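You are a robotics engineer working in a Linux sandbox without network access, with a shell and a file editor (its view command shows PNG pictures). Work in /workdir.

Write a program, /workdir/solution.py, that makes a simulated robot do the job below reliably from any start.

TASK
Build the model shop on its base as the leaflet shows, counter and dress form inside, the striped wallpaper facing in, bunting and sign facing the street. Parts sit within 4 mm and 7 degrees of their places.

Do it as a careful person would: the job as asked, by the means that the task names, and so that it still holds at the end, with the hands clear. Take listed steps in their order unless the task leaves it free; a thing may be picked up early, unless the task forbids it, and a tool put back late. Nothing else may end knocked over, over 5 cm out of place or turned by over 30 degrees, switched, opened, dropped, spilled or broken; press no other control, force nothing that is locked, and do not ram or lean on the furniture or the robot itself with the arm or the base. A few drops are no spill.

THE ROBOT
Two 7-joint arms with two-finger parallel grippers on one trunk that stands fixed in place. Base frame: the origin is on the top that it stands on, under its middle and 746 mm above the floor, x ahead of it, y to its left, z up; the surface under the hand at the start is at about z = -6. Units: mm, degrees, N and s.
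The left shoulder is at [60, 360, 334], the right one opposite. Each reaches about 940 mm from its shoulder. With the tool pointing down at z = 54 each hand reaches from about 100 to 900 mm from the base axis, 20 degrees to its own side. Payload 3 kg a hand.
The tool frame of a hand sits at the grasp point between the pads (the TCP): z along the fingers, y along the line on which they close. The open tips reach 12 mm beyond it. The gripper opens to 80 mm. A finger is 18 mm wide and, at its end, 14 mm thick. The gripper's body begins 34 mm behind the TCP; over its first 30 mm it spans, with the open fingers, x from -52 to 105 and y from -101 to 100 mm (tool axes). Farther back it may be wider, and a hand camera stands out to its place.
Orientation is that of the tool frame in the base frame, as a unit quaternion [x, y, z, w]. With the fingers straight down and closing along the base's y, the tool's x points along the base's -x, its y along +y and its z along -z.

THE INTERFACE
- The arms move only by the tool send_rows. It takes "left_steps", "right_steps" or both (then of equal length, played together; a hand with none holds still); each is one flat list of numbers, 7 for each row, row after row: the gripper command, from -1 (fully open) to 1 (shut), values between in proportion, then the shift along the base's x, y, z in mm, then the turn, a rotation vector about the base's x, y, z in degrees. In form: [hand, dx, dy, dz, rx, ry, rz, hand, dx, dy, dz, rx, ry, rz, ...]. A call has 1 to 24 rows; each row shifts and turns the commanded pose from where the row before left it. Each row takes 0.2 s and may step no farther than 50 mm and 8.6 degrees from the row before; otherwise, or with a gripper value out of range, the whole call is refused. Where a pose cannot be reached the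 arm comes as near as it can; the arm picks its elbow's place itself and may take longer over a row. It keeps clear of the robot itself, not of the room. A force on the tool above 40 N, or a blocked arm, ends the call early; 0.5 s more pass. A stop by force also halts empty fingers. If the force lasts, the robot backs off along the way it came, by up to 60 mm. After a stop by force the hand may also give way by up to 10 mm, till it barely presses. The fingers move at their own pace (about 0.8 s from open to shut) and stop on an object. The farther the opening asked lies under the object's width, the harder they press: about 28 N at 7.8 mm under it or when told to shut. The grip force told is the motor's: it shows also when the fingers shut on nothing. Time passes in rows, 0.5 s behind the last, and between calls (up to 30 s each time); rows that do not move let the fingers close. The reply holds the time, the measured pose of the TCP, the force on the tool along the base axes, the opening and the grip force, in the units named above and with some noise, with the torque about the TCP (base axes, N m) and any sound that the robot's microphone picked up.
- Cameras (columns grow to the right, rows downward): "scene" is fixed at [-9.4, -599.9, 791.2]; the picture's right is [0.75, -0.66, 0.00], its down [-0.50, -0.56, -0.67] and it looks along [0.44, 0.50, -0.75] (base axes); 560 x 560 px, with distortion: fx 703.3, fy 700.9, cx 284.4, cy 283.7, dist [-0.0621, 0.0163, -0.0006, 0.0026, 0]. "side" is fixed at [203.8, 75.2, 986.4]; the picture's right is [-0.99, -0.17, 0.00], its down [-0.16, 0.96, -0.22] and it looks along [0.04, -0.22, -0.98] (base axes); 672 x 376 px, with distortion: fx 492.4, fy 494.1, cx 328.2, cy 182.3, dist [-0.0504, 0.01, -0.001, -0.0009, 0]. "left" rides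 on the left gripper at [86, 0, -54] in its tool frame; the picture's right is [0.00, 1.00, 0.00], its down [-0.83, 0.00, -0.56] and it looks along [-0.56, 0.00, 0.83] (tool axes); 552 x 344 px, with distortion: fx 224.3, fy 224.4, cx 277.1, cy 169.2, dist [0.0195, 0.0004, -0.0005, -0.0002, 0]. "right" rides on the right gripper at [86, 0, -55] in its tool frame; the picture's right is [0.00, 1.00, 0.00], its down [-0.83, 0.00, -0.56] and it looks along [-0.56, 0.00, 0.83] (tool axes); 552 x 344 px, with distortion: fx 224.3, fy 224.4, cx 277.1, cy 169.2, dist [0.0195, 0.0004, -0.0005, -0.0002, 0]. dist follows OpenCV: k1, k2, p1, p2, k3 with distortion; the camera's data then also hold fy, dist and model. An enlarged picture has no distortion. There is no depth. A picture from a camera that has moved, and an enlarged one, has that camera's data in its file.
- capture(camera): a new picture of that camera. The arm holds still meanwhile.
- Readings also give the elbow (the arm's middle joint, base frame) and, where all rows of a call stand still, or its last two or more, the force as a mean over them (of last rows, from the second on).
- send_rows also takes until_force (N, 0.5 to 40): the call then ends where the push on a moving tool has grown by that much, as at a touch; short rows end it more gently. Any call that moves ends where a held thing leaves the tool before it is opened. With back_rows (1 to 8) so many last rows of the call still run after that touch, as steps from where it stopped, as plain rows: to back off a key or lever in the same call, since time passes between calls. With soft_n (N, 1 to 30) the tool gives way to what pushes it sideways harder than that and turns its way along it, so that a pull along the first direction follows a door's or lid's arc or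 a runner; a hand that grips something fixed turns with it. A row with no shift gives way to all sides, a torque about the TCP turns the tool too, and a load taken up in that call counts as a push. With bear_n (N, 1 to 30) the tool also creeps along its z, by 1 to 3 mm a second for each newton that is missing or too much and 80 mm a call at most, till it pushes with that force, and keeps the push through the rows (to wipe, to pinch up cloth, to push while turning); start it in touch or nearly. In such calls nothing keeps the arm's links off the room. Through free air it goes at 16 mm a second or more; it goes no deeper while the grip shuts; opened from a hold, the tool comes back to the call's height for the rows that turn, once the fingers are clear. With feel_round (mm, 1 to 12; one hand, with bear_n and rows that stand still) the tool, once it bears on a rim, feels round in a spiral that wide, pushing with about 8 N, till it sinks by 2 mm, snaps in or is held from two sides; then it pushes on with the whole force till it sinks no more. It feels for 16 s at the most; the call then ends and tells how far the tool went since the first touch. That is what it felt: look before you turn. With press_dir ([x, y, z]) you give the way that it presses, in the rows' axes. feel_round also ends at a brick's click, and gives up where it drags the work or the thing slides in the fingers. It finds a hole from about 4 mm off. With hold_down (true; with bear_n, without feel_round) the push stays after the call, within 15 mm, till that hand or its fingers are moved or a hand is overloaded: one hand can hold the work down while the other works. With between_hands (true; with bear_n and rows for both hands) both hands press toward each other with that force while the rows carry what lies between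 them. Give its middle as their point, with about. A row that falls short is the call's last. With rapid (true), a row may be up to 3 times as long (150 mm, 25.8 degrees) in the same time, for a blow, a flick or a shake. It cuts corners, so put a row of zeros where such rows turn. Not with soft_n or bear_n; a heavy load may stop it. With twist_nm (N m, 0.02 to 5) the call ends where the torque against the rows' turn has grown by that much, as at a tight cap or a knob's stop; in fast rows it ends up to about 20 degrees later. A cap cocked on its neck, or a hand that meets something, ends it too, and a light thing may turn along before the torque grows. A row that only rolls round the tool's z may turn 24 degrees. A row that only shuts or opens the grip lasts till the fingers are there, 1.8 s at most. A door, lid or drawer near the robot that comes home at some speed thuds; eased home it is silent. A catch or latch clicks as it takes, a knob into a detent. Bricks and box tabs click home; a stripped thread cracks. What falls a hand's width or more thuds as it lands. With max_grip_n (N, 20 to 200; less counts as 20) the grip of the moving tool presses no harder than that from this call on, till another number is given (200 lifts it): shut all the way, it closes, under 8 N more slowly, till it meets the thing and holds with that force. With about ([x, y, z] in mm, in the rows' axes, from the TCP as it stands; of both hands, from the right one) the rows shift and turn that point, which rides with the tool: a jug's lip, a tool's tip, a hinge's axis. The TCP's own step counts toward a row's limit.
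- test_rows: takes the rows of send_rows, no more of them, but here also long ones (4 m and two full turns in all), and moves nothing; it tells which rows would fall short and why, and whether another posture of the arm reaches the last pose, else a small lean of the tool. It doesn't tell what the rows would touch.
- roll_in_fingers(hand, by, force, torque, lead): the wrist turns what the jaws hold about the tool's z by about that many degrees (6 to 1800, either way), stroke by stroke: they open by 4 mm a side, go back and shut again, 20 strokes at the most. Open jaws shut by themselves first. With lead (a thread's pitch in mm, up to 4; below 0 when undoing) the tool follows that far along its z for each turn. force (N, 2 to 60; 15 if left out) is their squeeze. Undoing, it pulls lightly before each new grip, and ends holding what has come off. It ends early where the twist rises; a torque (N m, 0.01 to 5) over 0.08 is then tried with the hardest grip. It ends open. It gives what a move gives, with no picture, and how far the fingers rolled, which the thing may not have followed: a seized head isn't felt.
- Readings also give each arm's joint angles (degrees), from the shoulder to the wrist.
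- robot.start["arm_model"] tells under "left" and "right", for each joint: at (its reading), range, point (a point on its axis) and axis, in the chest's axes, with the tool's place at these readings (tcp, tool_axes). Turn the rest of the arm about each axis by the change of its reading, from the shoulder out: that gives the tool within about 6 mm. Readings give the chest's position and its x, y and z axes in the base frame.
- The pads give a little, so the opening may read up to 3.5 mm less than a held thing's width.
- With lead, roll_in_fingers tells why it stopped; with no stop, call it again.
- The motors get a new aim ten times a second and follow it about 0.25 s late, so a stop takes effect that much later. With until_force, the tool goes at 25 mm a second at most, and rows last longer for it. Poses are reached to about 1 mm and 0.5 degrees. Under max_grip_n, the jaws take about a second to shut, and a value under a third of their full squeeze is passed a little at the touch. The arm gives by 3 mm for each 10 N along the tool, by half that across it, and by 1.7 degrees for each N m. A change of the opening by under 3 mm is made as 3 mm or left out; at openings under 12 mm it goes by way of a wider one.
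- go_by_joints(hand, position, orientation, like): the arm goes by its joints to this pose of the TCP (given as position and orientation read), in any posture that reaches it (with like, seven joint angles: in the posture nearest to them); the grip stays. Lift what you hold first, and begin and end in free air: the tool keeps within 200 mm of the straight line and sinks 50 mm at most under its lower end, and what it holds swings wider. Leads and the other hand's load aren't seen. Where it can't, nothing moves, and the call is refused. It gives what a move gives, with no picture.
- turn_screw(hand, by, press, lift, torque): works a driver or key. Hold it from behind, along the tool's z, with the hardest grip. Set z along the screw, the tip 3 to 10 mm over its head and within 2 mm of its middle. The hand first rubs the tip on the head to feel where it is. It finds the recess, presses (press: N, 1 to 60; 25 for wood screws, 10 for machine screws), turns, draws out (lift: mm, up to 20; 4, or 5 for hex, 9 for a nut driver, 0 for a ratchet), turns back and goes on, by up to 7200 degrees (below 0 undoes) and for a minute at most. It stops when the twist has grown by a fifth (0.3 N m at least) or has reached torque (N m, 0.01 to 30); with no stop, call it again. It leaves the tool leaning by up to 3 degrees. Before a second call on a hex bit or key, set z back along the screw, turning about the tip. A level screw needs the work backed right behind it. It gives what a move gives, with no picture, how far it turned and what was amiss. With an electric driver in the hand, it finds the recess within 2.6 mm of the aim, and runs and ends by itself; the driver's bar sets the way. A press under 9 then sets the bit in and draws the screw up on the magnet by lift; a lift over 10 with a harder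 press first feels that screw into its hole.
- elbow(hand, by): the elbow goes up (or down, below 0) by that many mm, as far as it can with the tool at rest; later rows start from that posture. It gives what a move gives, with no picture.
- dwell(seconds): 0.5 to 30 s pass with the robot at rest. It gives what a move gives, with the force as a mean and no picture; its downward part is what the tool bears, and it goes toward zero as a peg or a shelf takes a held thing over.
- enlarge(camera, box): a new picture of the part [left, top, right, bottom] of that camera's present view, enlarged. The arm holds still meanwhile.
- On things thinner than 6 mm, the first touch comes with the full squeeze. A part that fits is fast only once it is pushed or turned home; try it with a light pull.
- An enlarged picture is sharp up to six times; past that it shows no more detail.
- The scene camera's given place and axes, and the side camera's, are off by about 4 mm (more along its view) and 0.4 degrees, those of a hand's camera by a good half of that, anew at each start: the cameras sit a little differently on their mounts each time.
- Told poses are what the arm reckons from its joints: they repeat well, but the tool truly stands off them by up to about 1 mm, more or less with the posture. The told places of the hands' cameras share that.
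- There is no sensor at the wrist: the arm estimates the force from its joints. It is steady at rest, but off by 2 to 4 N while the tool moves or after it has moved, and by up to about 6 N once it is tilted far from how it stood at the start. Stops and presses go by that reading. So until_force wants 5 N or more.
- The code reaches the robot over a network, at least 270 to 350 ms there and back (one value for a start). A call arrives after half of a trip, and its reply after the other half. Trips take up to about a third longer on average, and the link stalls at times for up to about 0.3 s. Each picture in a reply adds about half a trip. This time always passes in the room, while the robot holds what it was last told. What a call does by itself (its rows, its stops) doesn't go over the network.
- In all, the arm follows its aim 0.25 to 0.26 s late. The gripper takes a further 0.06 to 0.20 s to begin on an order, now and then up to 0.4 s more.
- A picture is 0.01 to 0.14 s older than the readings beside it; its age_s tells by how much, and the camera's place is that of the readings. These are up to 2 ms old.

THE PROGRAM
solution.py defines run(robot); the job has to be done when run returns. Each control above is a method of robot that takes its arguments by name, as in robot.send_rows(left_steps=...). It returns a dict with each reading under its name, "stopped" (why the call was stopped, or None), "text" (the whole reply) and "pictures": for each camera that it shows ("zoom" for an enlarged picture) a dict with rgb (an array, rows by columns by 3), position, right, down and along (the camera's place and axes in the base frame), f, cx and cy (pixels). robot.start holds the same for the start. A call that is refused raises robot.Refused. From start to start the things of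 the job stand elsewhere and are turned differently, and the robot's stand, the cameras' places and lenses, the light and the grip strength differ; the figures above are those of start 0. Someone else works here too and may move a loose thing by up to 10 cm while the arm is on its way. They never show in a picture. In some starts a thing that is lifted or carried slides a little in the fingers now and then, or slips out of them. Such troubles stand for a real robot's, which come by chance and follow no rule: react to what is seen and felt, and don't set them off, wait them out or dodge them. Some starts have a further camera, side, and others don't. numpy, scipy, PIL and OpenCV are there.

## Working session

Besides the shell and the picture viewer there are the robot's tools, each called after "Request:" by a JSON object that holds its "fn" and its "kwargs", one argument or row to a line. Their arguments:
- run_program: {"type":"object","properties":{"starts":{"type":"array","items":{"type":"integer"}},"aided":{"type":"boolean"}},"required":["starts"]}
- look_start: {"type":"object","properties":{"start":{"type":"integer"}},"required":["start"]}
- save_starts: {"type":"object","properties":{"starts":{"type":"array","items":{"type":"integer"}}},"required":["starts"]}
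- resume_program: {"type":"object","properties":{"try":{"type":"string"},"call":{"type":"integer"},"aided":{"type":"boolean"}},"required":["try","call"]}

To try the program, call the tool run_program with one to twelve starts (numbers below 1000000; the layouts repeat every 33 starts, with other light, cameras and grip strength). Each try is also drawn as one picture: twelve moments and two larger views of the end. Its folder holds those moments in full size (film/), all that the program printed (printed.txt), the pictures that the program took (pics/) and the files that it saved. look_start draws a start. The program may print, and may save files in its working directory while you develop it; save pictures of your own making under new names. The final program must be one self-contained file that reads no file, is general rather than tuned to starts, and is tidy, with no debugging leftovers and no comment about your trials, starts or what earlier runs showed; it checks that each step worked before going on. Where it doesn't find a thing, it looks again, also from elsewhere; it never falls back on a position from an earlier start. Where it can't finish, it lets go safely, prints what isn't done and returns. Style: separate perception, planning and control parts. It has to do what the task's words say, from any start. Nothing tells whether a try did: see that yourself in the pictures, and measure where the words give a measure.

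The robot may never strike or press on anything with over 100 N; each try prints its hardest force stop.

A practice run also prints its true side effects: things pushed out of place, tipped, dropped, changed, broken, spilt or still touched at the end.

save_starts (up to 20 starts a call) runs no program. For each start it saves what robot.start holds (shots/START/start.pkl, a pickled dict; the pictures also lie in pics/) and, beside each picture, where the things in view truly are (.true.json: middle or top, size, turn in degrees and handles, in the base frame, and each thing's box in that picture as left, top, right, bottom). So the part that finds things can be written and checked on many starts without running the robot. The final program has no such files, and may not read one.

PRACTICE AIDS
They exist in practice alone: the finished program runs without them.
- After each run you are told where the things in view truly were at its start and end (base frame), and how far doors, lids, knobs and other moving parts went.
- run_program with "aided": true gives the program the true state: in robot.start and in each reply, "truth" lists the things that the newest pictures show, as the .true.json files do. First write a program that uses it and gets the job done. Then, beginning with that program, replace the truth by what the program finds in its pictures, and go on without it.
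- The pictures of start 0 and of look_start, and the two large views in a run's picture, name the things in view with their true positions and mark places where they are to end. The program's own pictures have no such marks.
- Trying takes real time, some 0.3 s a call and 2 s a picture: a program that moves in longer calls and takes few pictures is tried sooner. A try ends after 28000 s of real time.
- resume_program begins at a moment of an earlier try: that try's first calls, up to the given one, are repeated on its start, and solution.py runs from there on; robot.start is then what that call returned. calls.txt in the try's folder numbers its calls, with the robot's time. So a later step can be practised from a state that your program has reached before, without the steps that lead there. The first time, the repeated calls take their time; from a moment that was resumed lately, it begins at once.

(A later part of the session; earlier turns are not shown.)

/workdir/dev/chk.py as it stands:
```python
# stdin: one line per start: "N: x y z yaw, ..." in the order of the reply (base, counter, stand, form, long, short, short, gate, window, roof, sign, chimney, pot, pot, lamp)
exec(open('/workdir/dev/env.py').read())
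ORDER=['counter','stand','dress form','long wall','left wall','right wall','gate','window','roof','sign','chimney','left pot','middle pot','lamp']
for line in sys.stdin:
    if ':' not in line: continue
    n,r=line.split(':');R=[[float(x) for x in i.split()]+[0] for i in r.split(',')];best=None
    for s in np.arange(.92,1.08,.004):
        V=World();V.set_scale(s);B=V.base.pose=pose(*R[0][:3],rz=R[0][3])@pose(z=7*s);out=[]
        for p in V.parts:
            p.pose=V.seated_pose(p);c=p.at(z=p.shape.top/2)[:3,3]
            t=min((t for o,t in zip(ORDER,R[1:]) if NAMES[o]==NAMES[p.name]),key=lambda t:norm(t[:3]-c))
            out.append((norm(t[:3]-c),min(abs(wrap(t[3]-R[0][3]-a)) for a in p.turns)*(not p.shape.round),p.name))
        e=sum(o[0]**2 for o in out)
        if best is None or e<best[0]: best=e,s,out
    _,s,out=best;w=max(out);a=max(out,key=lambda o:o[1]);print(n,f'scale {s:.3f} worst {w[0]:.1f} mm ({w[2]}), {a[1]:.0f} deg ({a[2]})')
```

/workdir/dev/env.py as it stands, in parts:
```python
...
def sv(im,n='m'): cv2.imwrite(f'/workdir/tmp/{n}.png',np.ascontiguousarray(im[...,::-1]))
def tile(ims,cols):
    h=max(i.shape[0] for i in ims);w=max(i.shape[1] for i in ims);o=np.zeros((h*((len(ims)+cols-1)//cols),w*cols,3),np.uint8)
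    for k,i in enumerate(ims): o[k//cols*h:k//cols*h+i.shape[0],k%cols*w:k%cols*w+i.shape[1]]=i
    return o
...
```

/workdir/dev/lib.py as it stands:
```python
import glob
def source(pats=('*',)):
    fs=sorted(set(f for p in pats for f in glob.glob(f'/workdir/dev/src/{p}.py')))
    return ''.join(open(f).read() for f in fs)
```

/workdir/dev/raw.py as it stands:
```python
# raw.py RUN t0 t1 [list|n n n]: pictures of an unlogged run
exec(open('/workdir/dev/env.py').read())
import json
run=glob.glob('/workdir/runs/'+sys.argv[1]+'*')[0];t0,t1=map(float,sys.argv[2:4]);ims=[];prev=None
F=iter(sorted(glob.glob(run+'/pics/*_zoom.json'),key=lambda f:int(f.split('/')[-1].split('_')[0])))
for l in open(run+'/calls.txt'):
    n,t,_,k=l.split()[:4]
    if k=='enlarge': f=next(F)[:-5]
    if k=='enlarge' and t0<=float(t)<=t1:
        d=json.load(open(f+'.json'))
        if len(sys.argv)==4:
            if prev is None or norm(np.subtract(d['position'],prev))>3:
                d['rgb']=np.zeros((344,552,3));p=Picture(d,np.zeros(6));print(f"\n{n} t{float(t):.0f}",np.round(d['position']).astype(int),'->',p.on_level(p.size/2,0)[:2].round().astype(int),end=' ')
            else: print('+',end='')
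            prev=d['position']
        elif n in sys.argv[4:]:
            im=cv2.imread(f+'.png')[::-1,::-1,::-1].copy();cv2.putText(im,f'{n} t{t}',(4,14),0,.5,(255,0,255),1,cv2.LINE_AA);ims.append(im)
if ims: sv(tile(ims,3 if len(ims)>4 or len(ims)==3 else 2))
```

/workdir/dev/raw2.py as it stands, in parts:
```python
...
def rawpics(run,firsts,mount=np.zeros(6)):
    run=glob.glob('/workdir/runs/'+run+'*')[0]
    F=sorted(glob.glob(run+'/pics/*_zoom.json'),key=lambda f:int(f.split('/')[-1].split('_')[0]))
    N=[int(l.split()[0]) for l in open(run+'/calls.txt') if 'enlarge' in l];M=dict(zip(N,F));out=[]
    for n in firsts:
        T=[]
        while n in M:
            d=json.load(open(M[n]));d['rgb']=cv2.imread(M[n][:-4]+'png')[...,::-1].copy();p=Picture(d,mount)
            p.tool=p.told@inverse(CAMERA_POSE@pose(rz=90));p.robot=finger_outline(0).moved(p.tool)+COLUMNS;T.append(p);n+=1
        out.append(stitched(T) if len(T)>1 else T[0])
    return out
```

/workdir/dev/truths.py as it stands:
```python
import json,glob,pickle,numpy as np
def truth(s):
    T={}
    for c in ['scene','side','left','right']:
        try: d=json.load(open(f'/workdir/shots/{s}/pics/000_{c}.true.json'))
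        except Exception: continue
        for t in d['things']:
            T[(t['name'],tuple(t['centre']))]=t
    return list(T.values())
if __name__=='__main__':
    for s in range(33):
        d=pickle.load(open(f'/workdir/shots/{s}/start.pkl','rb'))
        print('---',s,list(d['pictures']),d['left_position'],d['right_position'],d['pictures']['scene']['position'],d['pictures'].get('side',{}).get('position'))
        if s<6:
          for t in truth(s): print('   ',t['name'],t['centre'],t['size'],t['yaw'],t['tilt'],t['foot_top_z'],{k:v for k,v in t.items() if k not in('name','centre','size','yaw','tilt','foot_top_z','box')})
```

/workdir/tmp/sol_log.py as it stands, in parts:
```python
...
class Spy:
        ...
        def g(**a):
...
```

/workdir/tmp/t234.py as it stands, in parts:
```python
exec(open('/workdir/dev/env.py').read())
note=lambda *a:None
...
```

Request:
{"fn": "run_program", "kwargs": {
  "starts": [244,245,246,247,248,249]
}}

```text
start 244: the program ran to its end; ended at 1534 s after 853 calls; force stops 1, the hardest at 55 N; side effects: none; picture: runs/076_start244/film.png
truly, at the start (base frame, mm): shop base middle [321.0, -118.0, 3.0], turned -88.0 degrees; shop counter middle [210.0, -306.0, 12.0], turned -84.0 degrees; dress form stand middle [419.0, 246.0, 18.0], turned 167.0 degrees; dress form middle [168.0, -185.0, 13.0], turned -176.0 degrees; long shop wall middle [411.0, 99.0, 41.0], turned -83.0 degrees; short shop wall middle [270.0, 128.0, 41.0], turned -83.0 degrees; short shop wall middle [326.0, 43.0, 41.0], turned -83.0 degrees; gate panel middle [316.0, 129.0, 41.0], turned -83.0 degrees; window panel middle [366.0, 94.0, 41.0], turned -83.0 degrees; shop roof middle [463.0, -207.0, 5.0], turned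 63.0 degrees; shop sign middle [226.0, 113.0, 18.0], turned -83.0 degrees; chimney middle [361.0, -242.0, 12.0], turned 159.0 degrees; rose pot middle [311.0, -247.0, 11.0], turned 108.0 degrees; rose pot middle [273.0, -347.0, 11.0], turned 129.0 degrees; street lamp middle [236.0, 33.0, 44.0], turned -83.0 degrees; shop leaflet middle [669.0, -75.0, 122.0], turned -83.0 degrees
truly, at the end (base frame, mm): shop base middle [319.0, -119.0, 3.0], turned 169.0 degrees; shop counter middle [344.0, -151.0, 17.0], turned 168.0 degrees; dress form stand middle [287.0, -133.0, 23.0], turned 103.0 degrees; dress form middle [287.0, -133.0, 47.0], turned -142.0 degrees; long shop wall middle [310.0, -166.0, 41.0], turned 169.0 degrees; short shop wall middle [387.0, -155.0, 41.0], turned 79.0 degrees; short shop wall middle [242.0, -127.0, 41.0], turned -101.0 degrees; gate panel middle [367.0, -126.0, 41.0], turned 169.0 degrees; window panel middle [292.0, -111.0, 41.0], turned 169.0 degrees; shop roof middle [314.0, -141.0, 85.0], turned 169.0 degrees; shop sign middle [329.0, -128.0, 102.0], turned 169.0 degrees; chimney middle [258.0, -140.0, 101.0], turned 169.0 degrees; rose pot middle [344.0, -87.0, 16.0], turned -121.0 degrees; rose pot middle [403.0, -98.0, 16.0], turned 173.0 degrees; street lamp middle [249.0, -66.0, 44.0], turned -131.0 degrees; spacer strip middle [238.0, -736.0, 7.0], turned 2.0 degrees

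start 245: the program ran to its end; ended at 1223 s after 713 calls; force stops 0; side effects: none; picture: runs/076_start245/film.png
truly, at the start (base frame, mm): shop base middle [334.0, -286.0, -3.0], turned -88.0 degrees; shop counter middle [271.0, -447.0, 6.0], turned 165.0 degrees; dress form stand middle [136.0, -225.0, 11.0], turned -159.0 degrees; dress form middle [302.0, -133.0, 6.0], turned -17.0 degrees; long shop wall middle [475.0, -10.0, 34.0], turned -94.0 degrees; short shop wall middle [346.0, 44.0, 34.0], turned -94.0 degrees; short shop wall middle [383.0, -47.0, 34.0], turned -94.0 degrees; gate panel middle [390.0, 36.0, 34.0], turned -94.0 degrees; window panel middle [431.0, -7.0, 34.0], turned -94.0 degrees; shop roof middle [478.0, -306.0, -1.0], turned -62.0 degrees; shop sign middle [302.0, 38.0, 11.0], turned -94.0 degrees; chimney middle [147.0, -501.0, 6.0], turned 120.0 degrees; rose pot middle [504.0, -491.0, 5.0], turned -13.0 degrees; rose pot middle [187.0, -400.0, 5.0], turned 121.0 degrees; street lamp middle [296.0, -40.0, 37.0], turned -94.0 degrees; shop leaflet middle [664.0, -215.0, 114.0], turned -83.0 degrees
truly, at the end (base frame, mm): shop base middle [408.0, -259.0, -3.0], turned -146.0 degrees; shop counter middle [446.0, -264.0, 10.0], turned -146.0 degrees; dress form stand middle [396.0, -291.0, 16.0], turned -115.0 degrees; dress form middle [396.0, -291.0, 40.0], turned -9.0 degrees; long shop wall middle [434.0, -298.0, 34.0], turned -146.0 degrees; short shop wall middle [479.0, -237.0, 34.0], turned 124.0 degrees; short shop wall middle [361.0, -317.0, 34.0], turned -55.0 degrees; gate panel middle [445.0, -230.0, 34.0], turned -146.0 degrees; window panel middle [383.0, -272.0, 34.0], turned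 -146.0 degrees; shop roof middle [420.0, -277.0, 76.0], turned -145.0 degrees; shop sign middle [421.0, -257.0, 93.0], turned -146.0 degrees; chimney middle [382.0, -316.0, 92.0], turned -145.0 degrees; rose pot middle [451.0, -187.0, 10.0], turned -78.0 degrees; rose pot middle [403.0, -220.0, 10.0], turned -36.0 degrees; street lamp middle [324.0, -272.0, 37.0], turned 34.0 degrees; spacer strip middle [261.0, -758.0, 2.0], turned 4.0 degrees

start 246: the program ran to its end; ended at 986 s after 564 calls; force stops 0; side effects: none; picture: runs/076_start246/film.png
truly, at the start (base frame, mm): shop base middle [257.0, -104.0, 6.0], turned -178.0 degrees; shop counter middle [160.0, -229.0, 15.0], turned 163.0 degrees; dress form stand middle [162.0, 260.0, 21.0], turned 155.0 degrees; dress form middle [311.0, -219.0, 15.0], turned 72.0 degrees; long shop wall middle [383.0, 118.0, 44.0], turned -76.0 degrees; short shop wall middle [242.0, 129.0, 44.0], turned -76.0 degrees; short shop wall middle [307.0, 52.0, 44.0], turned -76.0 degrees; gate panel middle [286.0, 135.0, 44.0], turned -76.0 degrees; window panel middle [339.0, 107.0, 44.0], turned -76.0 degrees; shop roof middle [447.0, -113.0, 8.0], turned -82.0 degrees; shop sign middle [201.0, 108.0, 21.0], turned -76.0 degrees; chimney middle [416.0, -301.0, 15.0], turned 43.0 degrees; rose pot middle [259.0, -350.0, 14.0], turned -107.0 degrees; rose pot middle [248.0, -259.0, 14.0], turned -56.0 degrees; street lamp middle [220.0, 31.0, 47.0], turned -76.0 degrees; shop leaflet middle [633.0, -49.0, 128.0], turned -96.0 degrees
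truly, at the end (base frame, mm): shop base middle [258.0, -104.0, 6.0], turned -177.0 degrees; shop counter middle [289.0, -128.0, 20.0], turned -177.0 degrees; dress form stand middle [231.0, -125.0, 26.0], turned -128.0 degrees; dress form middle [231.0, -126.0, 50.0], turned 72.0 degrees; long shop wall middle [260.0, -151.0, 44.0], turned -177.0 degrees; short shop wall middle [332.0, -122.0, 44.0], turned 93.0 degrees; short shop wall middle [186.0, -130.0, 44.0], turned -87.0 degrees; gate panel middle [306.0, -99.0, 44.0], turned -177.0 degrees; window panel middle [230.0, -103.0, 44.0], turned -177.0 degrees; shop roof middle [259.0, -126.0, 87.0], turned -177.0 degrees; shop sign middle [271.0, -109.0, 103.0], turned -177.0 degrees; chimney middle [205.0, -138.0, 103.0], turned 3.0 degrees; rose pot middle [274.0, -67.0, 19.0], turned -79.0 degrees; rose pot middle [334.0, -64.0, 19.0], turned 55.0 degrees; street lamp middle [178.0, -70.0, 47.0], turned 3.0 degrees; spacer strip middle [270.0, -723.0, 11.0], turned 6.0 degrees

start 247: the program ran to its end; ended at 1164 s after 662 calls; force stops 0; side effects: none; picture: runs/076_start247/film.png
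truly, at the start (base frame, mm): shop base middle [243.0, -352.0, 2.0], turned -15.0 degrees; shop counter middle [172.0, -490.0, 10.0], turned -121.0 degrees; dress form stand middle [526.0, -63.0, 16.0], turned 122.0 degrees; dress form middle [463.0, -448.0, 11.0], turned 171.0 degrees; long shop wall middle [412.0, -43.0, 38.0], turned -82.0 degrees; short shop wall middle [278.0, -18.0, 38.0], turned -82.0 degrees; short shop wall middle [332.0, -97.0, 38.0], turned -82.0 degrees; gate panel middle [321.0, -17.0, 38.0], turned -82.0 degrees; window panel middle [369.0, -49.0, 38.0], turned -82.0 degrees; shop roof middle [511.0, -273.0, 3.0], turned -51.0 degrees; shop sign middle [236.0, -33.0, 16.0], turned -82.0 degrees; chimney middle [274.0, -214.0, 10.0], turned 13.0 degrees; rose pot middle [508.0, -402.0, 9.0], turned -41.0 degrees; rose pot middle [468.0, -75.0, 9.0], turned 173.0 degrees; street lamp middle [247.0, -109.0, 41.0], turned -82.0 degrees; shop leaflet middle [716.0, -257.0, 118.0], turned -85.0 degrees
truly, at the end (base frame, mm): shop base middle [344.0, -303.0, 2.0], turned 73.0 degrees; shop counter middle [312.0, -323.0, 15.0], turned 73.0 degrees; dress form stand middle [334.0, -272.0, 20.0], turned 119.0 degrees; dress form middle [334.0, -272.0, 44.0], turned -156.0 degrees; long shop wall middle [301.0, -290.0, 38.0], turned 73.0 degrees; short shop wall middle [303.0, -364.0, 38.0], turned -17.0 degrees; short shop wall middle [345.0, -230.0, 38.0], turned 163.0 degrees; gate panel middle [333.0, -348.0, 38.0], turned 72.0 degrees; window panel middle [355.0, -278.0, 38.0], turned 73.0 degrees; shop roof middle [324.0, -296.0, 79.0], turned 73.0 degrees; shop sign middle [335.0, -312.0, 95.0], turned 73.0 degrees; chimney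 middle [331.0, -243.0, 95.0], turned 73.0 degrees; rose pot middle [372.0, -330.0, 14.0], turned -24.0 degrees; rose pot middle [355.0, -385.0, 14.0], turned -175.0 degrees; street lamp middle [401.0, -242.0, 41.0], turned -77.0 degrees; spacer strip middle [297.0, -759.0, 6.0], turned 6.0 degrees

start 248: the program ran to its end; ended at 1449 s after 807 calls; force stops 0; side effects: none; picture: runs/076_start248/film.png
truly, at the start (base frame, mm): shop base middle [270.0, -328.0, 3.0], turned -99.0 degrees; shop counter middle [401.0, -362.0, 12.0], turned -131.0 degrees; dress form stand middle [175.0, -26.0, 18.0], turned 69.0 degrees; dress form middle [162.0, -512.0, 13.0], turned -17.0 degrees; long shop wall middle [413.0, -40.0, 40.0], turned -85.0 degrees; short shop wall middle [278.0, -6.0, 40.0], turned -85.0 degrees; short shop wall middle [329.0, -91.0, 40.0], turned -85.0 degrees; gate panel middle [323.0, -8.0, 40.0], turned -85.0 degrees; window panel middle [370.0, -43.0, 40.0], turned -85.0 degrees; shop roof middle [457.0, -241.0, 5.0], turned -179.0 degrees; shop sign middle [235.0, -20.0, 18.0], turned -85.0 degrees; chimney middle [452.0, -464.0, 12.0], turned -152.0 degrees; rose pot middle [395.0, -512.0, 11.0], turned 28.0 degrees; rose pot middle [182.0, -322.0, 11.0], turned 81.0 degrees; street lamp middle [242.0, -98.0, 43.0], turned -85.0 degrees; shop leaflet middle [651.0, -340.0, 125.0], turned -96.0 degrees
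truly, at the end (base frame, mm): shop base middle [343.0, -276.0, 3.0], turned -157.0 degrees; shop counter middle [380.0, -288.0, 17.0], turned -157.0 degrees; dress form stand middle [326.0, -305.0, 23.0], turned 0.0 degrees; dress form middle [326.0, -305.0, 46.0], turned 74.0 degrees; long shop wall middle [361.0, -319.0, 40.0], turned -157.0 degrees; short shop wall middle [417.0, -268.0, 40.0], turned 113.0 degrees; short shop wall middle [286.0, -324.0, 40.0], turned -67.0 degrees; gate panel middle [385.0, -255.0, 40.0], turned -157.0 degrees; window panel middle [317.0, -284.0, 40.0], turned -157.0 degrees; shop roof middle [353.0, -296.0, 82.0], turned -157.0 degrees; shop sign middle [357.0, -277.0, 99.0], turned -157.0 degrees; chimney middle [307.0, -326.0, 98.0], turned -156.0 degrees; rose pot middle [346.0, -237.0, 16.0], turned 80.0 degrees; rose pot middle [399.0, -214.0, 16.0], turned -178.0 degrees; street lamp middle [259.0, -272.0, 43.0], turned 23.0 degrees; book cover middle [264.0, -648.0, 10.0], turned -95.0 degrees

start 249: the program ran to its end; ended at 940 s after 595 calls; force stops 0; side effects: none; picture: runs/076_start249/film.png
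truly, at the start (base frame, mm): shop base middle [183.0, -159.0, 5.0], turned 162.0 degrees; shop counter middle [238.0, -277.0, 13.0], turned 1.0 degrees; dress form stand middle [173.0, 163.0, 18.0], turned -100.0 degrees; dress form middle [311.0, -99.0, 13.0], turned -164.0 degrees; long shop wall middle [422.0, 97.0, 40.0], turned -82.0 degrees; short shop wall middle [293.0, 121.0, 40.0], turned -82.0 degrees; short shop wall middle [345.0, 44.0, 40.0], turned -82.0 degrees; gate panel middle [334.0, 122.0, 40.0], turned -82.0 degrees; window panel middle [381.0, 91.0, 40.0], turned -82.0 degrees; shop roof middle [478.0, -235.0, 7.0], turned -165.0 degrees; shop sign middle [253.0, 106.0, 18.0], turned -82.0 degrees; chimney middle [450.0, -136.0, 13.0], turned -15.0 degrees; rose pot middle [476.0, -308.0, 12.0], turned -79.0 degrees; rose pot middle [320.0, -244.0, 12.0], turned -147.0 degrees; street lamp middle [263.0, 32.0, 42.0], turned -82.0 degrees; shop leaflet middle [677.0, -159.0, 128.0], turned -90.0 degrees
truly, at the end (base frame, mm): shop base middle [182.0, -159.0, 5.0], turned 162.0 degrees; shop counter middle [201.0, -190.0, 17.0], turned -18.0 degrees; dress form stand middle [152.0, -169.0, 23.0], turned -34.0 degrees; dress form middle [152.0, -168.0, 45.0], turned 165.0 degrees; long shop wall middle [169.0, -201.0, 40.0], turned 162.0 degrees; short shop wall middle [240.0, -199.0, 39.0], turned 72.0 degrees; short shop wall middle [112.0, -158.0, 39.0], turned -108.0 degrees; gate panel middle [225.0, -170.0, 39.0], turned 162.0 degrees; window panel middle [159.0, -148.0, 39.0], turned 162.0 degrees; shop roof middle [175.0, -178.0, 79.0], turned 162.0 degrees; shop sign middle [190.0, -168.0, 95.0], turned 162.0 degrees; chimney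 middle [124.0, -171.0, 95.0], turned -18.0 degrees; rose pot middle [261.0, -150.0, 17.0], turned -94.0 degrees; rose pot middle [208.0, -132.0, 17.0], turned -129.0 degrees; street lamp middle [124.0, -103.0, 42.0], turned -32.0 degrees; spacer strip middle [224.0, -737.0, 10.0], turned 2.0 degrees
```

```bash
cd /workdir; cat runs/076_*/printed.txt; python3 dev/chk.py <<'E'
244: 319 -119 3 169,344 -151 17 168,287 -133 23 103,287 -133 47 -142,310 -166 41 169,387 -155 41 79,242 -127 41 -101,367 -126 41 169,292 -111 41 169,314 -141 85 169,329 -128 102 169,258 -140 101 169,344 -87 16 -121,403 -98 16 173,249 -66 44 -131
245: 408 -259 -3 -146,446 -264 10 -146,396 -291 16 -115,396 -291 40 -9,434 -298 34 -146,479 -237 34 124,361 -317 34 -55,445 -230 34 -146,383 -272 34 -146,420 -277 76 -145,421 -257 93 -146,382 -316 92 -145,451 -187 10 -78,403 -220 10 -36,324 -272 37 34
246: 258 -104 6 -177,289 -128 20 -177,231 -125 26 -128,231 -126 50 72,260 -151 44 -177,332 -122 44 93,186 -130 44 -87,306 -99 44 -177,230 -103 44 -177,259 -126 87 -177,271 -109 103 -177,205 -138 103 3,274 -67 19 -79,334 -64 19 55,178 -70 47 3
247: 344 -303 2 73,312 -323 15 73,334 -272 20 119,334 -272 44 -156,301 -290 38 73,303 -364 38 -17,345 -230 38 163,333 -348 38 72,355 -278 38 73,324 -296 79 73,335 -312 95 73,331 -243 95 73,372 -330 14 -24,355 -385 14 -175,401 -242 41 -77
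248: 343 -276 3 -157,380 -288 17 -157,326 -305 23 0,326 -305 46 74,361 -319 40 -157,417 -268 40 113,286 -324 40 -67,385 -255 40 -157,317 -284 40 -157,353 -296 82 -157,357 -277 99 -157,307 -326 98 -156,346 -237 16 80,399 -214 16 -178,259 -272 43 23
249: 182 -159 5 162,201 -190 17 -18,152 -169 23 -34,152 -168 45 165,169 -201 40 162,240 -199 39 72,112 -158 39 -108,225 -170 39 162,159 -148 39 162,175 -178 79 162,190 -168 95 162,124 -171 95 -18,261 -150 17 -94,208 -132 17 -129,124 -103 42 -32
E
grep -v -E 's (enlarge|go_by_joints|send_rows|test_rows)$' runs/076_start244/calls.txt | head; ls runs/076_start244/film
```

```text
244 scale 1.012 worst 1.2 mm (left pot), 1 deg (counter)
245 scale 0.980 worst 1.5 mm (chimney), 1 deg (right wall)
246 scale 1.000 worst 1.1 mm (sign), 0 deg (counter)
247 scale 0.956 worst 1.4 mm (left pot), 1 deg (gate)
248 scale 0.976 worst 1.6 mm (roof), 1 deg (chimney)
249 scale 0.920 worst 1.1 mm (dress form), 0 deg (counter)
00_0s.png
01_37s.png
02_103s.png
03_183s.png
04_279s.png
05_388s.png
06_481s.png
07_671s.png
08_931s.png
09_1148s.png
10_1341s.png
11_1534s.png
```

View /workdir/runs/076_start244/film.png

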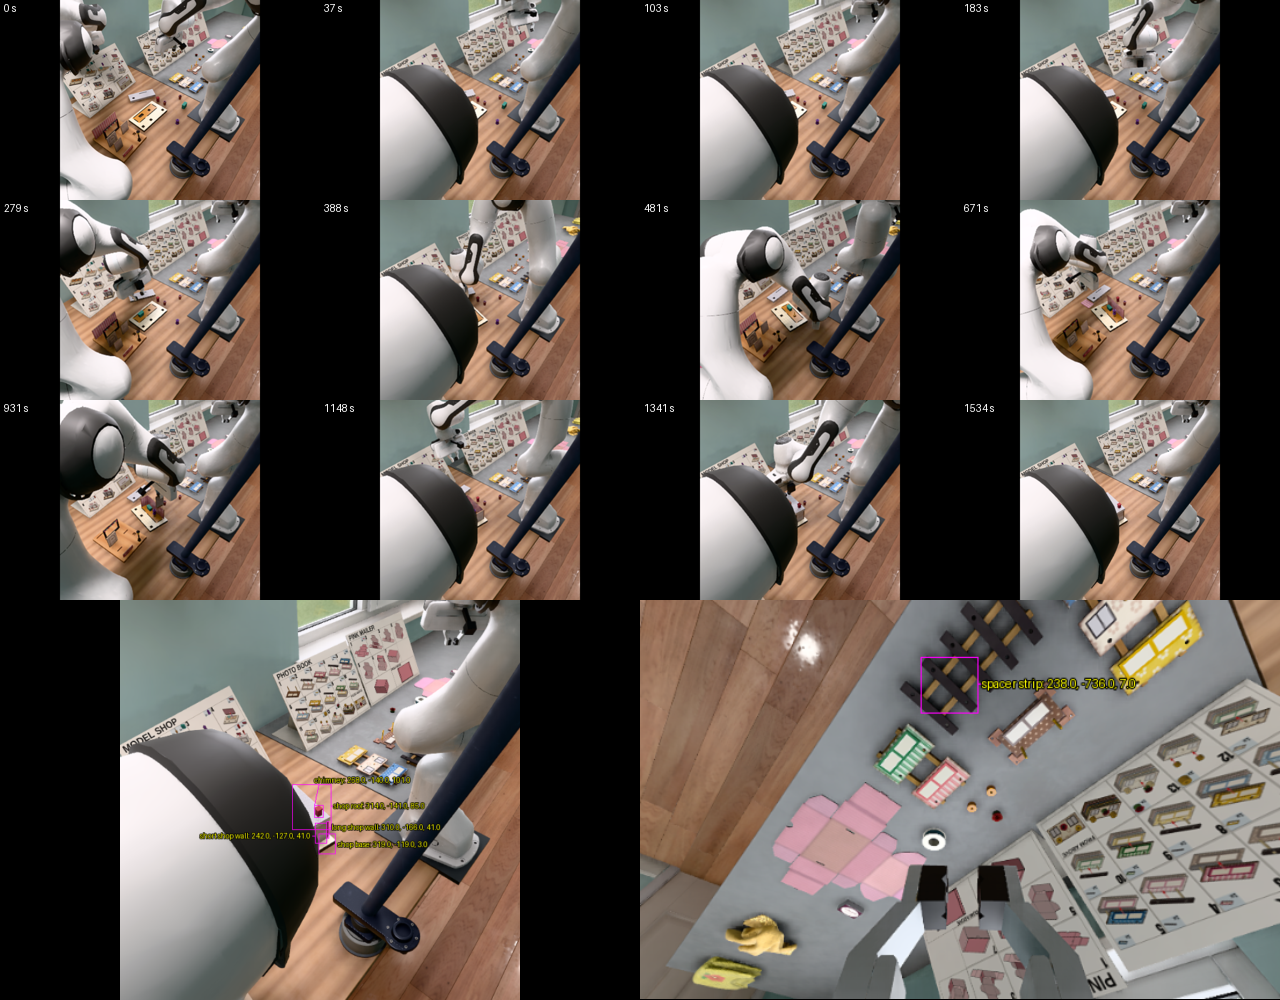

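```bash
cd /workdir; cat > dev/ends.py <<'E'
exec(open('/workdir/dev/env.py').read())
import json
ims=[]
for run in sorted(sum((glob.glob('/workdir/runs/'+a) for a in sys.argv[1:]),[])):
    F=sorted(glob.glob(run+'/pics/*_zoom.json'),key=lambda f:int(f.split('/')[-1].split('_')[0]))
    C=[l.split() for l in open(run+'/calls.txt')];N=[int(c[0]) for c in C if c[3]=='enlarge'];M=dict(zip(N,F))
    B=[(g[0][0],round(float(g[0][1])),len(g)) for k,g in ((k,list(g)) for k,g in itertools.groupby(C,lambda c:c[3])) if k=='enlarge' and len(g)>=4 and float(g[0][1])>60]
    print(run[-3:],len(F),len(N),B)
    for f in F[-3:]:
        im=cv2.imread(f[:-4]+'png')[::-1,::-1,::-1].copy();im=cv2.resize(im[:,56:-56],None,fx=.72,fy=.72,interpolation=cv2.INTER_AREA);cv2.putText(im,run[-3:],(4,14),0,.5,(255,0,255),1,cv2.LINE_AA);ims.append(im)
sv(tile(ims,6))
E
python3 dev/ends.py '075_*' '076_*'
```

```text
234 260 260 [('134', 295, 6), ('141', 301, 6), ('148', 310, 8), ('225', 457, 6), ('232', 462, 6), ('239', 468, 6)]
239 267 267 [('153', 324, 6), ('160', 329, 6), ('167', 336, 6), ('445', 801, 6), ('452', 807, 6), ('459', 813, 6)]
240 327 327 [('177', 359, 6), ('184', 365, 6), ('191', 372, 6), ('604', 1029, 6), ('611', 1035, 6), ('618', 1044, 6), ('654', 1133, 6), ('661', 1139, 6), ('668', 1146, 6), ('706', 1250, 6), ('713', 1257, 6), ('720', 1266, 6)]
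241 309 309 [('155', 325, 6), ('162', 332, 6), ('169', 338, 6), ('579', 984, 6), ('586', 990, 6), ('593', 997, 6), ('634', 1119, 6), ('641', 1128, 6), ('648', 1134, 6)]
242 219 219 []
243 247 247 [('142', 305, 6), ('149', 311, 6), ('156', 318, 6)]
244 330 330 [('150', 321, 6), ('157', 327, 6), ('164', 337, 6), ('326', 609, 6), ('333', 615, 6), ('341', 626, 6), ('385', 736, 6), ('392', 742, 6), ('400', 753, 6), ('614', 1140, 6), ('621', 1146, 6), ('628', 1153, 6)]
245 272 272 [('137', 308, 6), ('145', 315, 6), ('153', 322, 6), ('198', 421, 6), ('205', 428, 6), ('212', 434, 6)]
246 205 205 []
247 240 240 [('189', 391, 6), ('196', 398, 6), ('203', 404, 6)]
248 307 307 [('188', 398, 6), ('195', 404, 6), ('202', 411, 6), ('228', 463, 8), ('237', 469, 6), ('244', 477, 6), ('448', 824, 6), ('455', 831, 6), ('462', 840, 8)]
249 216 216 []
```

View /workdir/tmp/m.png

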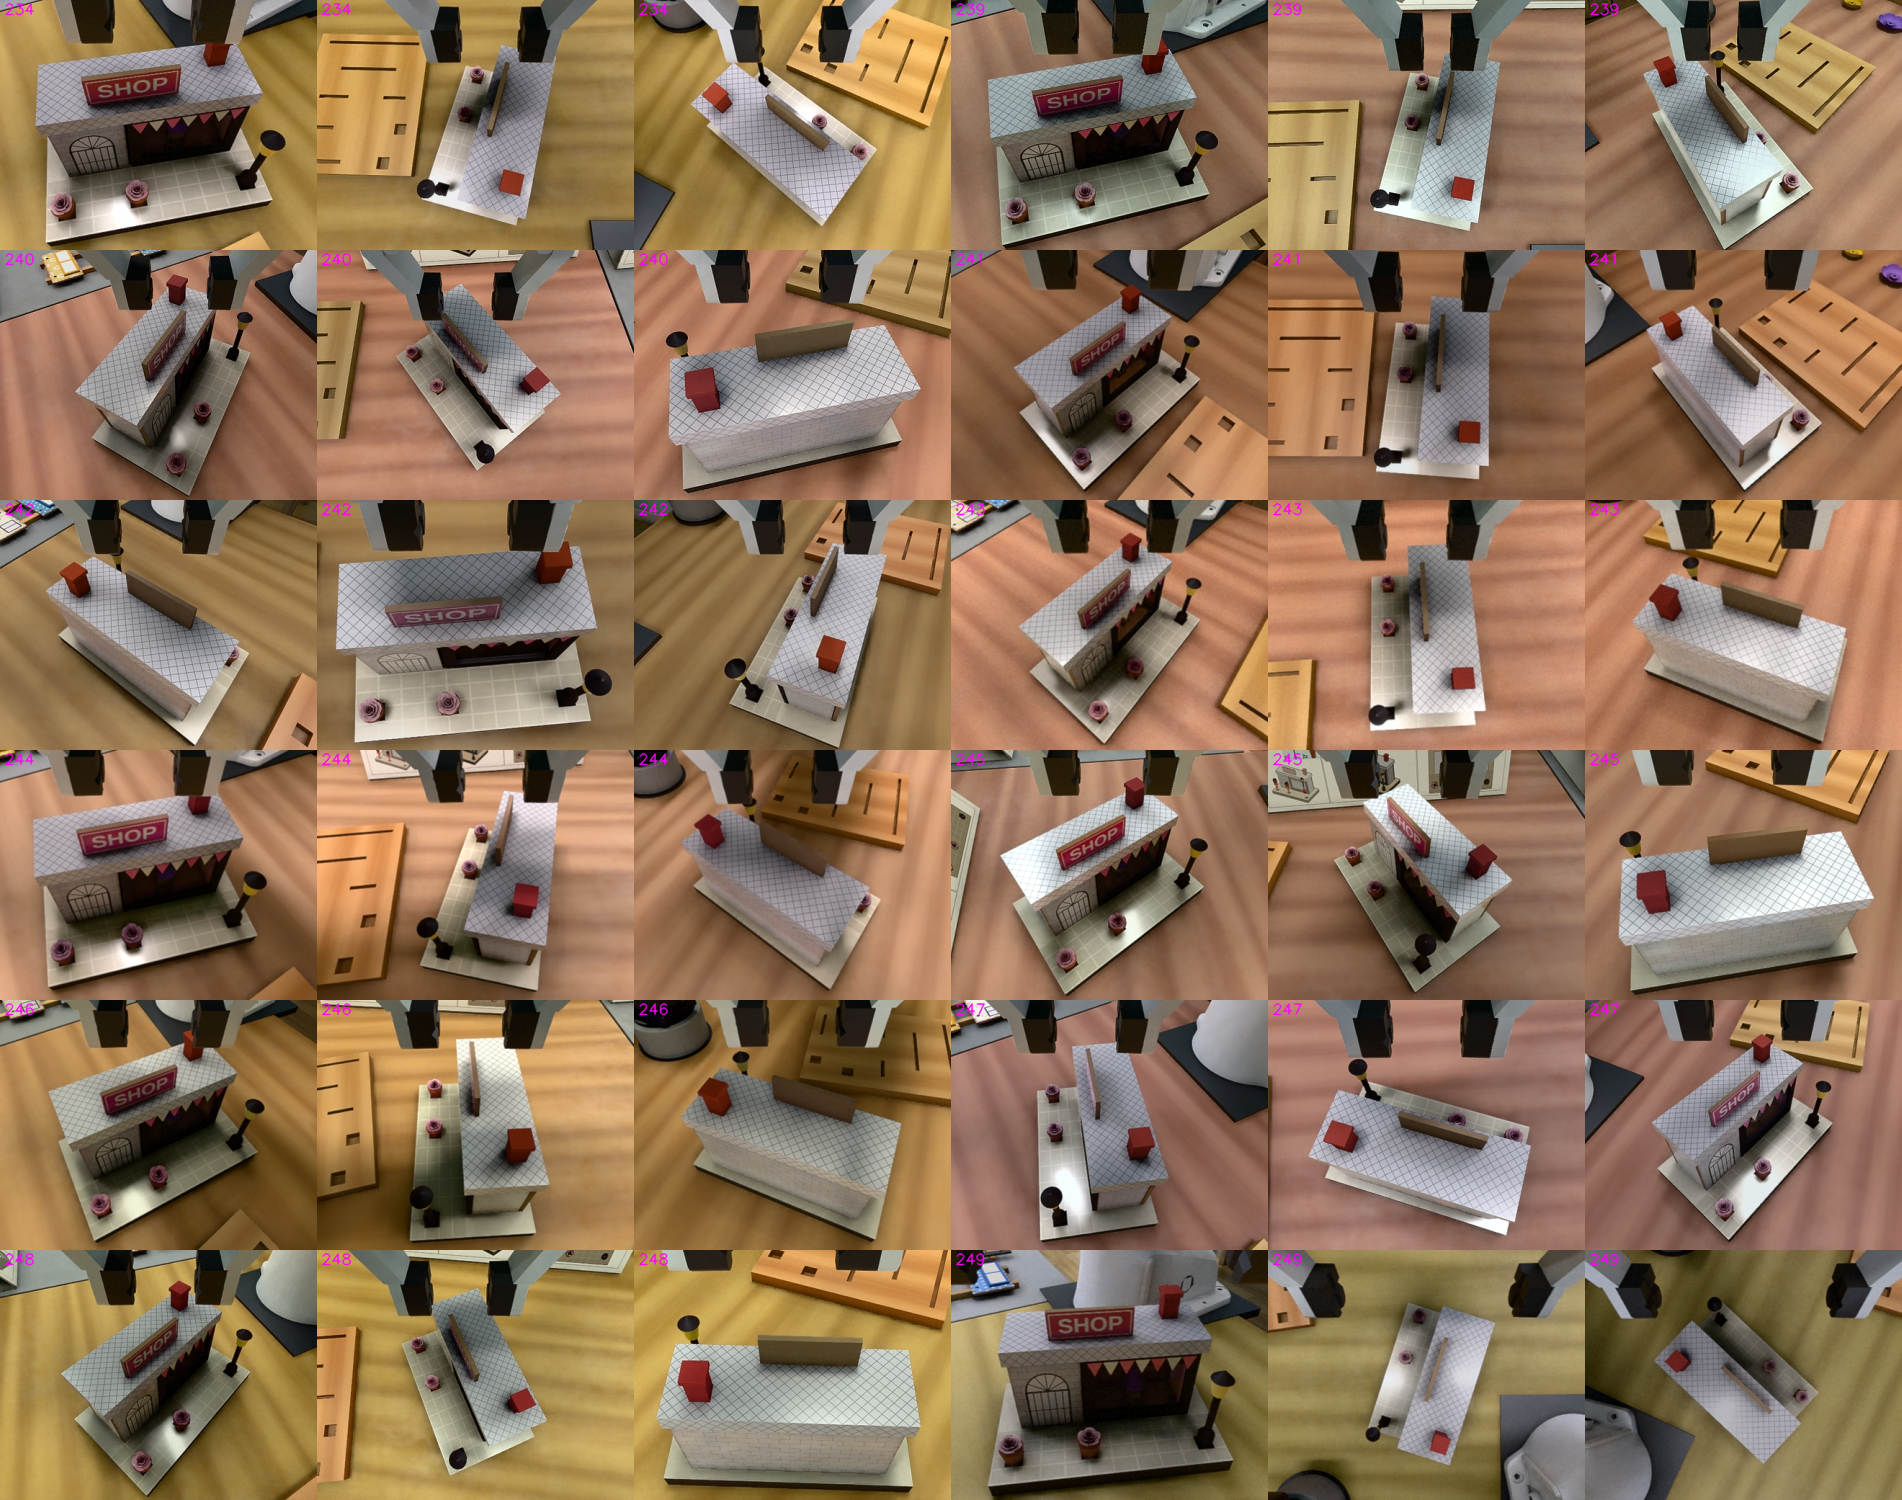

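```bash
cd /workdir; cat > dev/srch.py <<'E'
exec(open('/workdir/dev/env.py').read())
ims=[]
for run in sorted(sum((glob.glob('/workdir/runs/'+a) for a in sys.argv[1:]),[])):
    F=sorted(glob.glob(run+'/pics/*_zoom.json'),key=lambda f:int(f.split('/')[-1].split('_')[0]))
    C=[l.split() for l in open(run+'/calls.txt')];N=[int(c[0]) for c in C if c[3]=='enlarge'];M=dict(zip(N,F));T={int(c[0]):c[1] for c in C}
    B=[(int(g[0][0]),int(g[-1][0])) for k,g in ((k,list(g)) for k,g in itertools.groupby(C,lambda c:c[3])) if k=='enlarge' and len(g)>=4 and float(g[0][1])>60]
    for a,b in list(zip(B[::3],B[2::3]))[1:]:
        for n in (N[N.index(a[0])-1],N[N.index(b[1])+1],N[N.index(b[1])+2]):
            im=cv2.imread(M[n][:-4]+'png')[::-1,::-1,::-1].copy();im=cv2.resize(im[:,56:-56],None,fx=.68,fy=.68,interpolation=cv2.INTER_AREA);cv2.putText(im,f'{run[-3:]} #{n} t{T[n]}',(4,14),0,.5,(255,0,255),1,cv2.LINE_AA);ims.append(im)
sv(tile(ims,6))
E
python3 dev/srch.py '075_*' '076_*'; sed -n 305,325p runs/076_start244/calls.txt | awk '{printf "%s:%s:%s ",$1,$2,substr($4,1,4)}'; echo; sed -n 346,385p runs/076_start244/calls.txt | awk '{printf "%s:%s:%s ",$1,$2,substr($4,1,4)}'; echo; sed -n 595,615p runs/076_start244/calls.txt | awk '{printf "%s:%s:%s ",$1,$2,substr($4,1,4)}'
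```

```text
305:572.2:go_b 306:575.4:go_b 307:575.8:test 308:576.2:enla 309:578.2:send 310:578.6:enla 311:579.2:enla 312:581.8:send 313:582.2:enla 314:582.7:enla 315:584.4:send 316:586.2:send 317:587.9:send 318:590.0:send 319:592.7:go_b 320:595.4:go_b 321:597.6:send 322:599.9:go_b 323:603.1:go_b 324:605.7:go_b 325:608.2:go_b 
346:629.2:enla 347:649.5:go_b 348:649.9:enla 349:654.0:go_b 350:654.4:enla 351:661.3:go_b 352:661.6:enla 353:671.1:go_b 354:671.5:enla 355:675.8:go_b 356:677.1:go_b 357:677.5:enla 358:681.1:send 359:684.0:go_b 360:686.7:go_b 361:688.5:go_b 362:691.2:go_b 363:691.6:test 364:691.9:enla 365:694.0:send 366:694.4:enla 367:697.8:send 368:698.2:enla 369:699.9:send 370:701.8:send 371:704.2:send 372:705.8:send 373:708.1:send 374:711.1:go_b 375:711.5:test 376:717.2:send 377:718.9:send 378:721.8:send 379:723.5:send 380:725.2:send 381:727.5:send 382:730.3:go_b 383:733.1:go_b 384:735.7:go_b 385:736.0:enla 
595:1105.8:go_b 596:1106.2:enla 597:1109.0:send 598:1113.6:go_b 599:1113.9:test 600:1114.3:enla 601:1116.5:send 602:1116.8:enla 603:1119.4:send 604:1119.8:enla 605:1121.4:send 606:1123.4:send 607:1125.1:send 608:1127.6:send 609:1129.1:send 610:1132.1:go_b 611:1134.3:go_b 612:1136.8:go_b 613:1139.3:go_b 614:1139.7:enla 615:1140.3:enla 
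```

View /workdir/tmp/m.png

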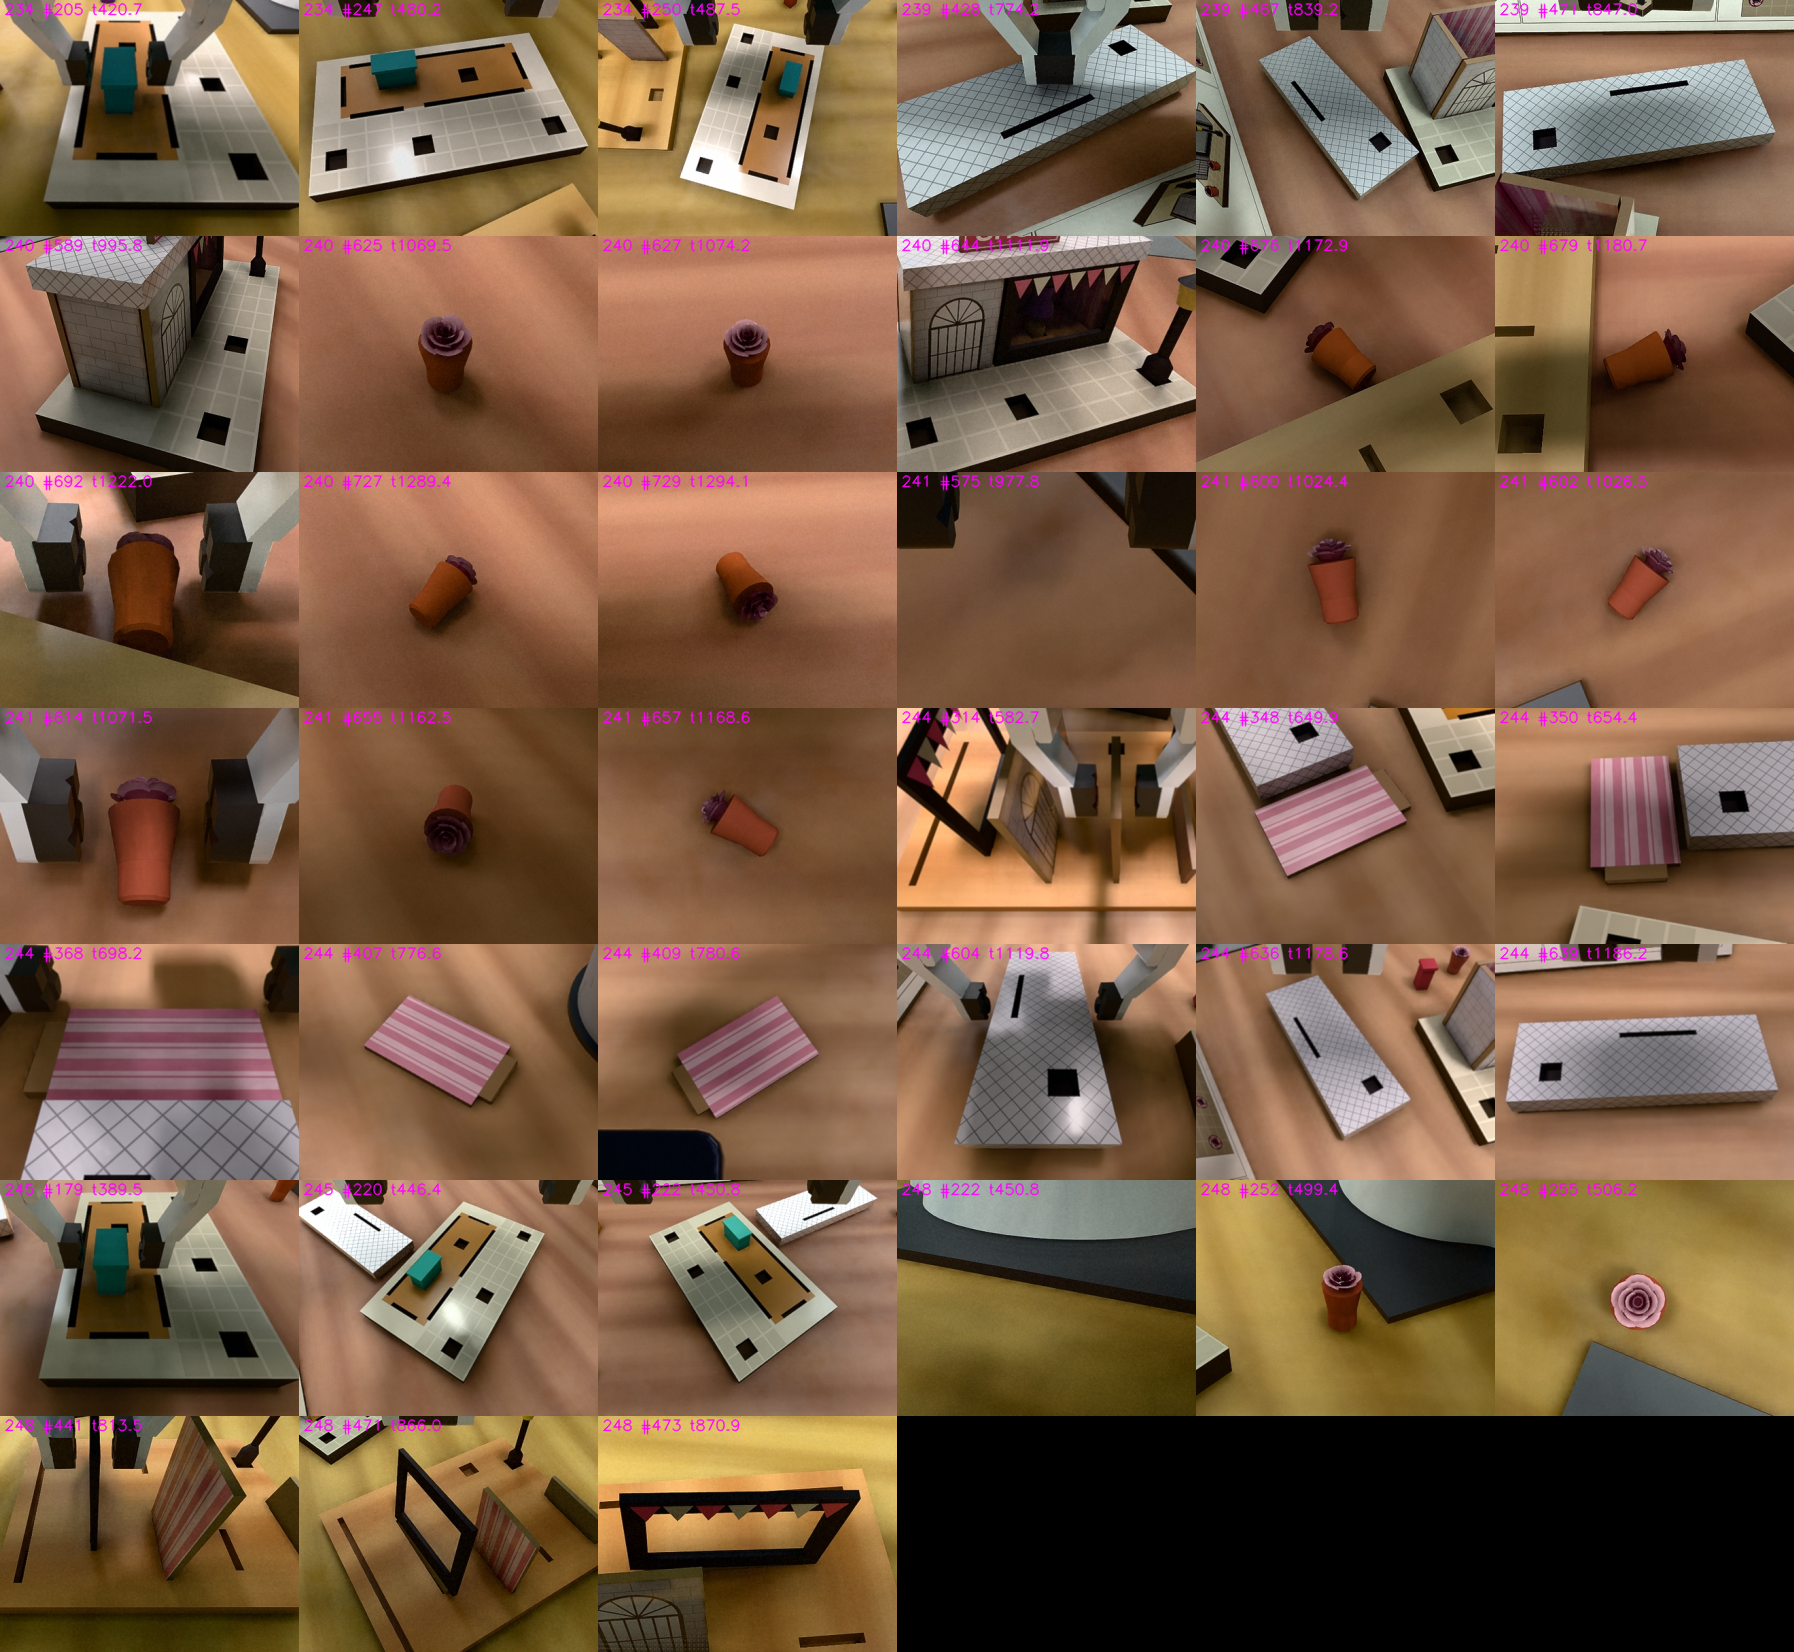

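```bash
cd /workdir; sed -n 405,480p runs/076_start244/calls.txt | awk '{printf "%s:%s:%s ",$1,$2,substr($4,1,4)}'; echo; sed -n 560,579p runs/075_start241/calls.txt | awk '{printf "%s:%s:%s ",$1,$2,substr($4,1,4)}'; python3 dev/raw.py 075_start241 955 980; python3 dev/raw.py 075_start241 965 980 569 570 571 572 573 574 575; cmp solution.py tmp/clean75.py && printf 'def run(robot):\n    print(robot.start["stopped"], robot.start["left_contact_force"], robot.start["right_contact_force"])\n' > solution.py
```

```text
405:755.9:enla 406:776.1:go_b 407:776.6:enla 408:780.2:go_b 409:780.6:enla 410:786.8:go_b 411:787.4:enla 412:796.6:go_b 413:797.0:enla 414:801.0:go_b 415:802.4:go_b 416:802.7:enla 417:805.0:send 418:807.7:go_b 419:808.1:test 420:808.4:enla 421:810.9:send 422:811.2:enla 423:813.8:send 424:814.1:enla 425:815.8:send 426:817.6:send 427:819.3:send 428:821.0:send 429:823.3:send 430:827.6:send 431:829.4:send 432:832.4:go_b 433:834.6:go_b 434:836.5:go_b 435:836.9:enla 436:839.9:go_b 437:842.5:go_b 438:842.8:enla 439:845.4:go_b 440:845.7:enla 441:850.9:go_b 442:853.8:go_b 443:857.1:go_b 444:857.5:test 445:860.6:send 446:861.0:enla 447:863.8:send 448:864.1:enla 449:866.4:send 450:866.8:enla 451:868.1:send 452:870.0:send 453:871.7:send 454:873.3:send 455:875.4:send 456:877.5:go_b 457:879.5:go_b 458:882.9:go_b 459:883.2:enla 460:883.8:enla 461:884.3:test 462:885.4:send 463:890.3:send 464:893.0:send 465:893.3:enla 466:893.8:enla 467:895.5:send 468:898.8:send 469:900.5:send 470:902.2:send 471:904.6:send 472:905.0:enla 473:905.5:enla 474:907.6:send 475:911.6:go_b 476:913.7:go_b 477:914.1:test 478:914.5:enla 479:916.6:send 480:916.9:enla 
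560:951.5:send 561:955.3:send 562:957.8:send 563:959.6:send 564:961.3:send 565:963.4:send 566:963.8:enla 567:964.4:enla 568:968.0:send 569:970.0:go_b 570:972.6:go_b 571:974.5:go_b 572:975.0:test 573:975.3:enla 574:977.4:send 575:977.8:enla 576:979.8:send 577:981.4:send 578:983.3:go_b 579:983.7:enla 
566 t964 [ 257 -132  257] -> [ 333 -250] +
573 t975 [ 187 -529  233] -> [ 235 -568] 
575 t978 [ 188 -529  144] -> [ 238 -570] 
```

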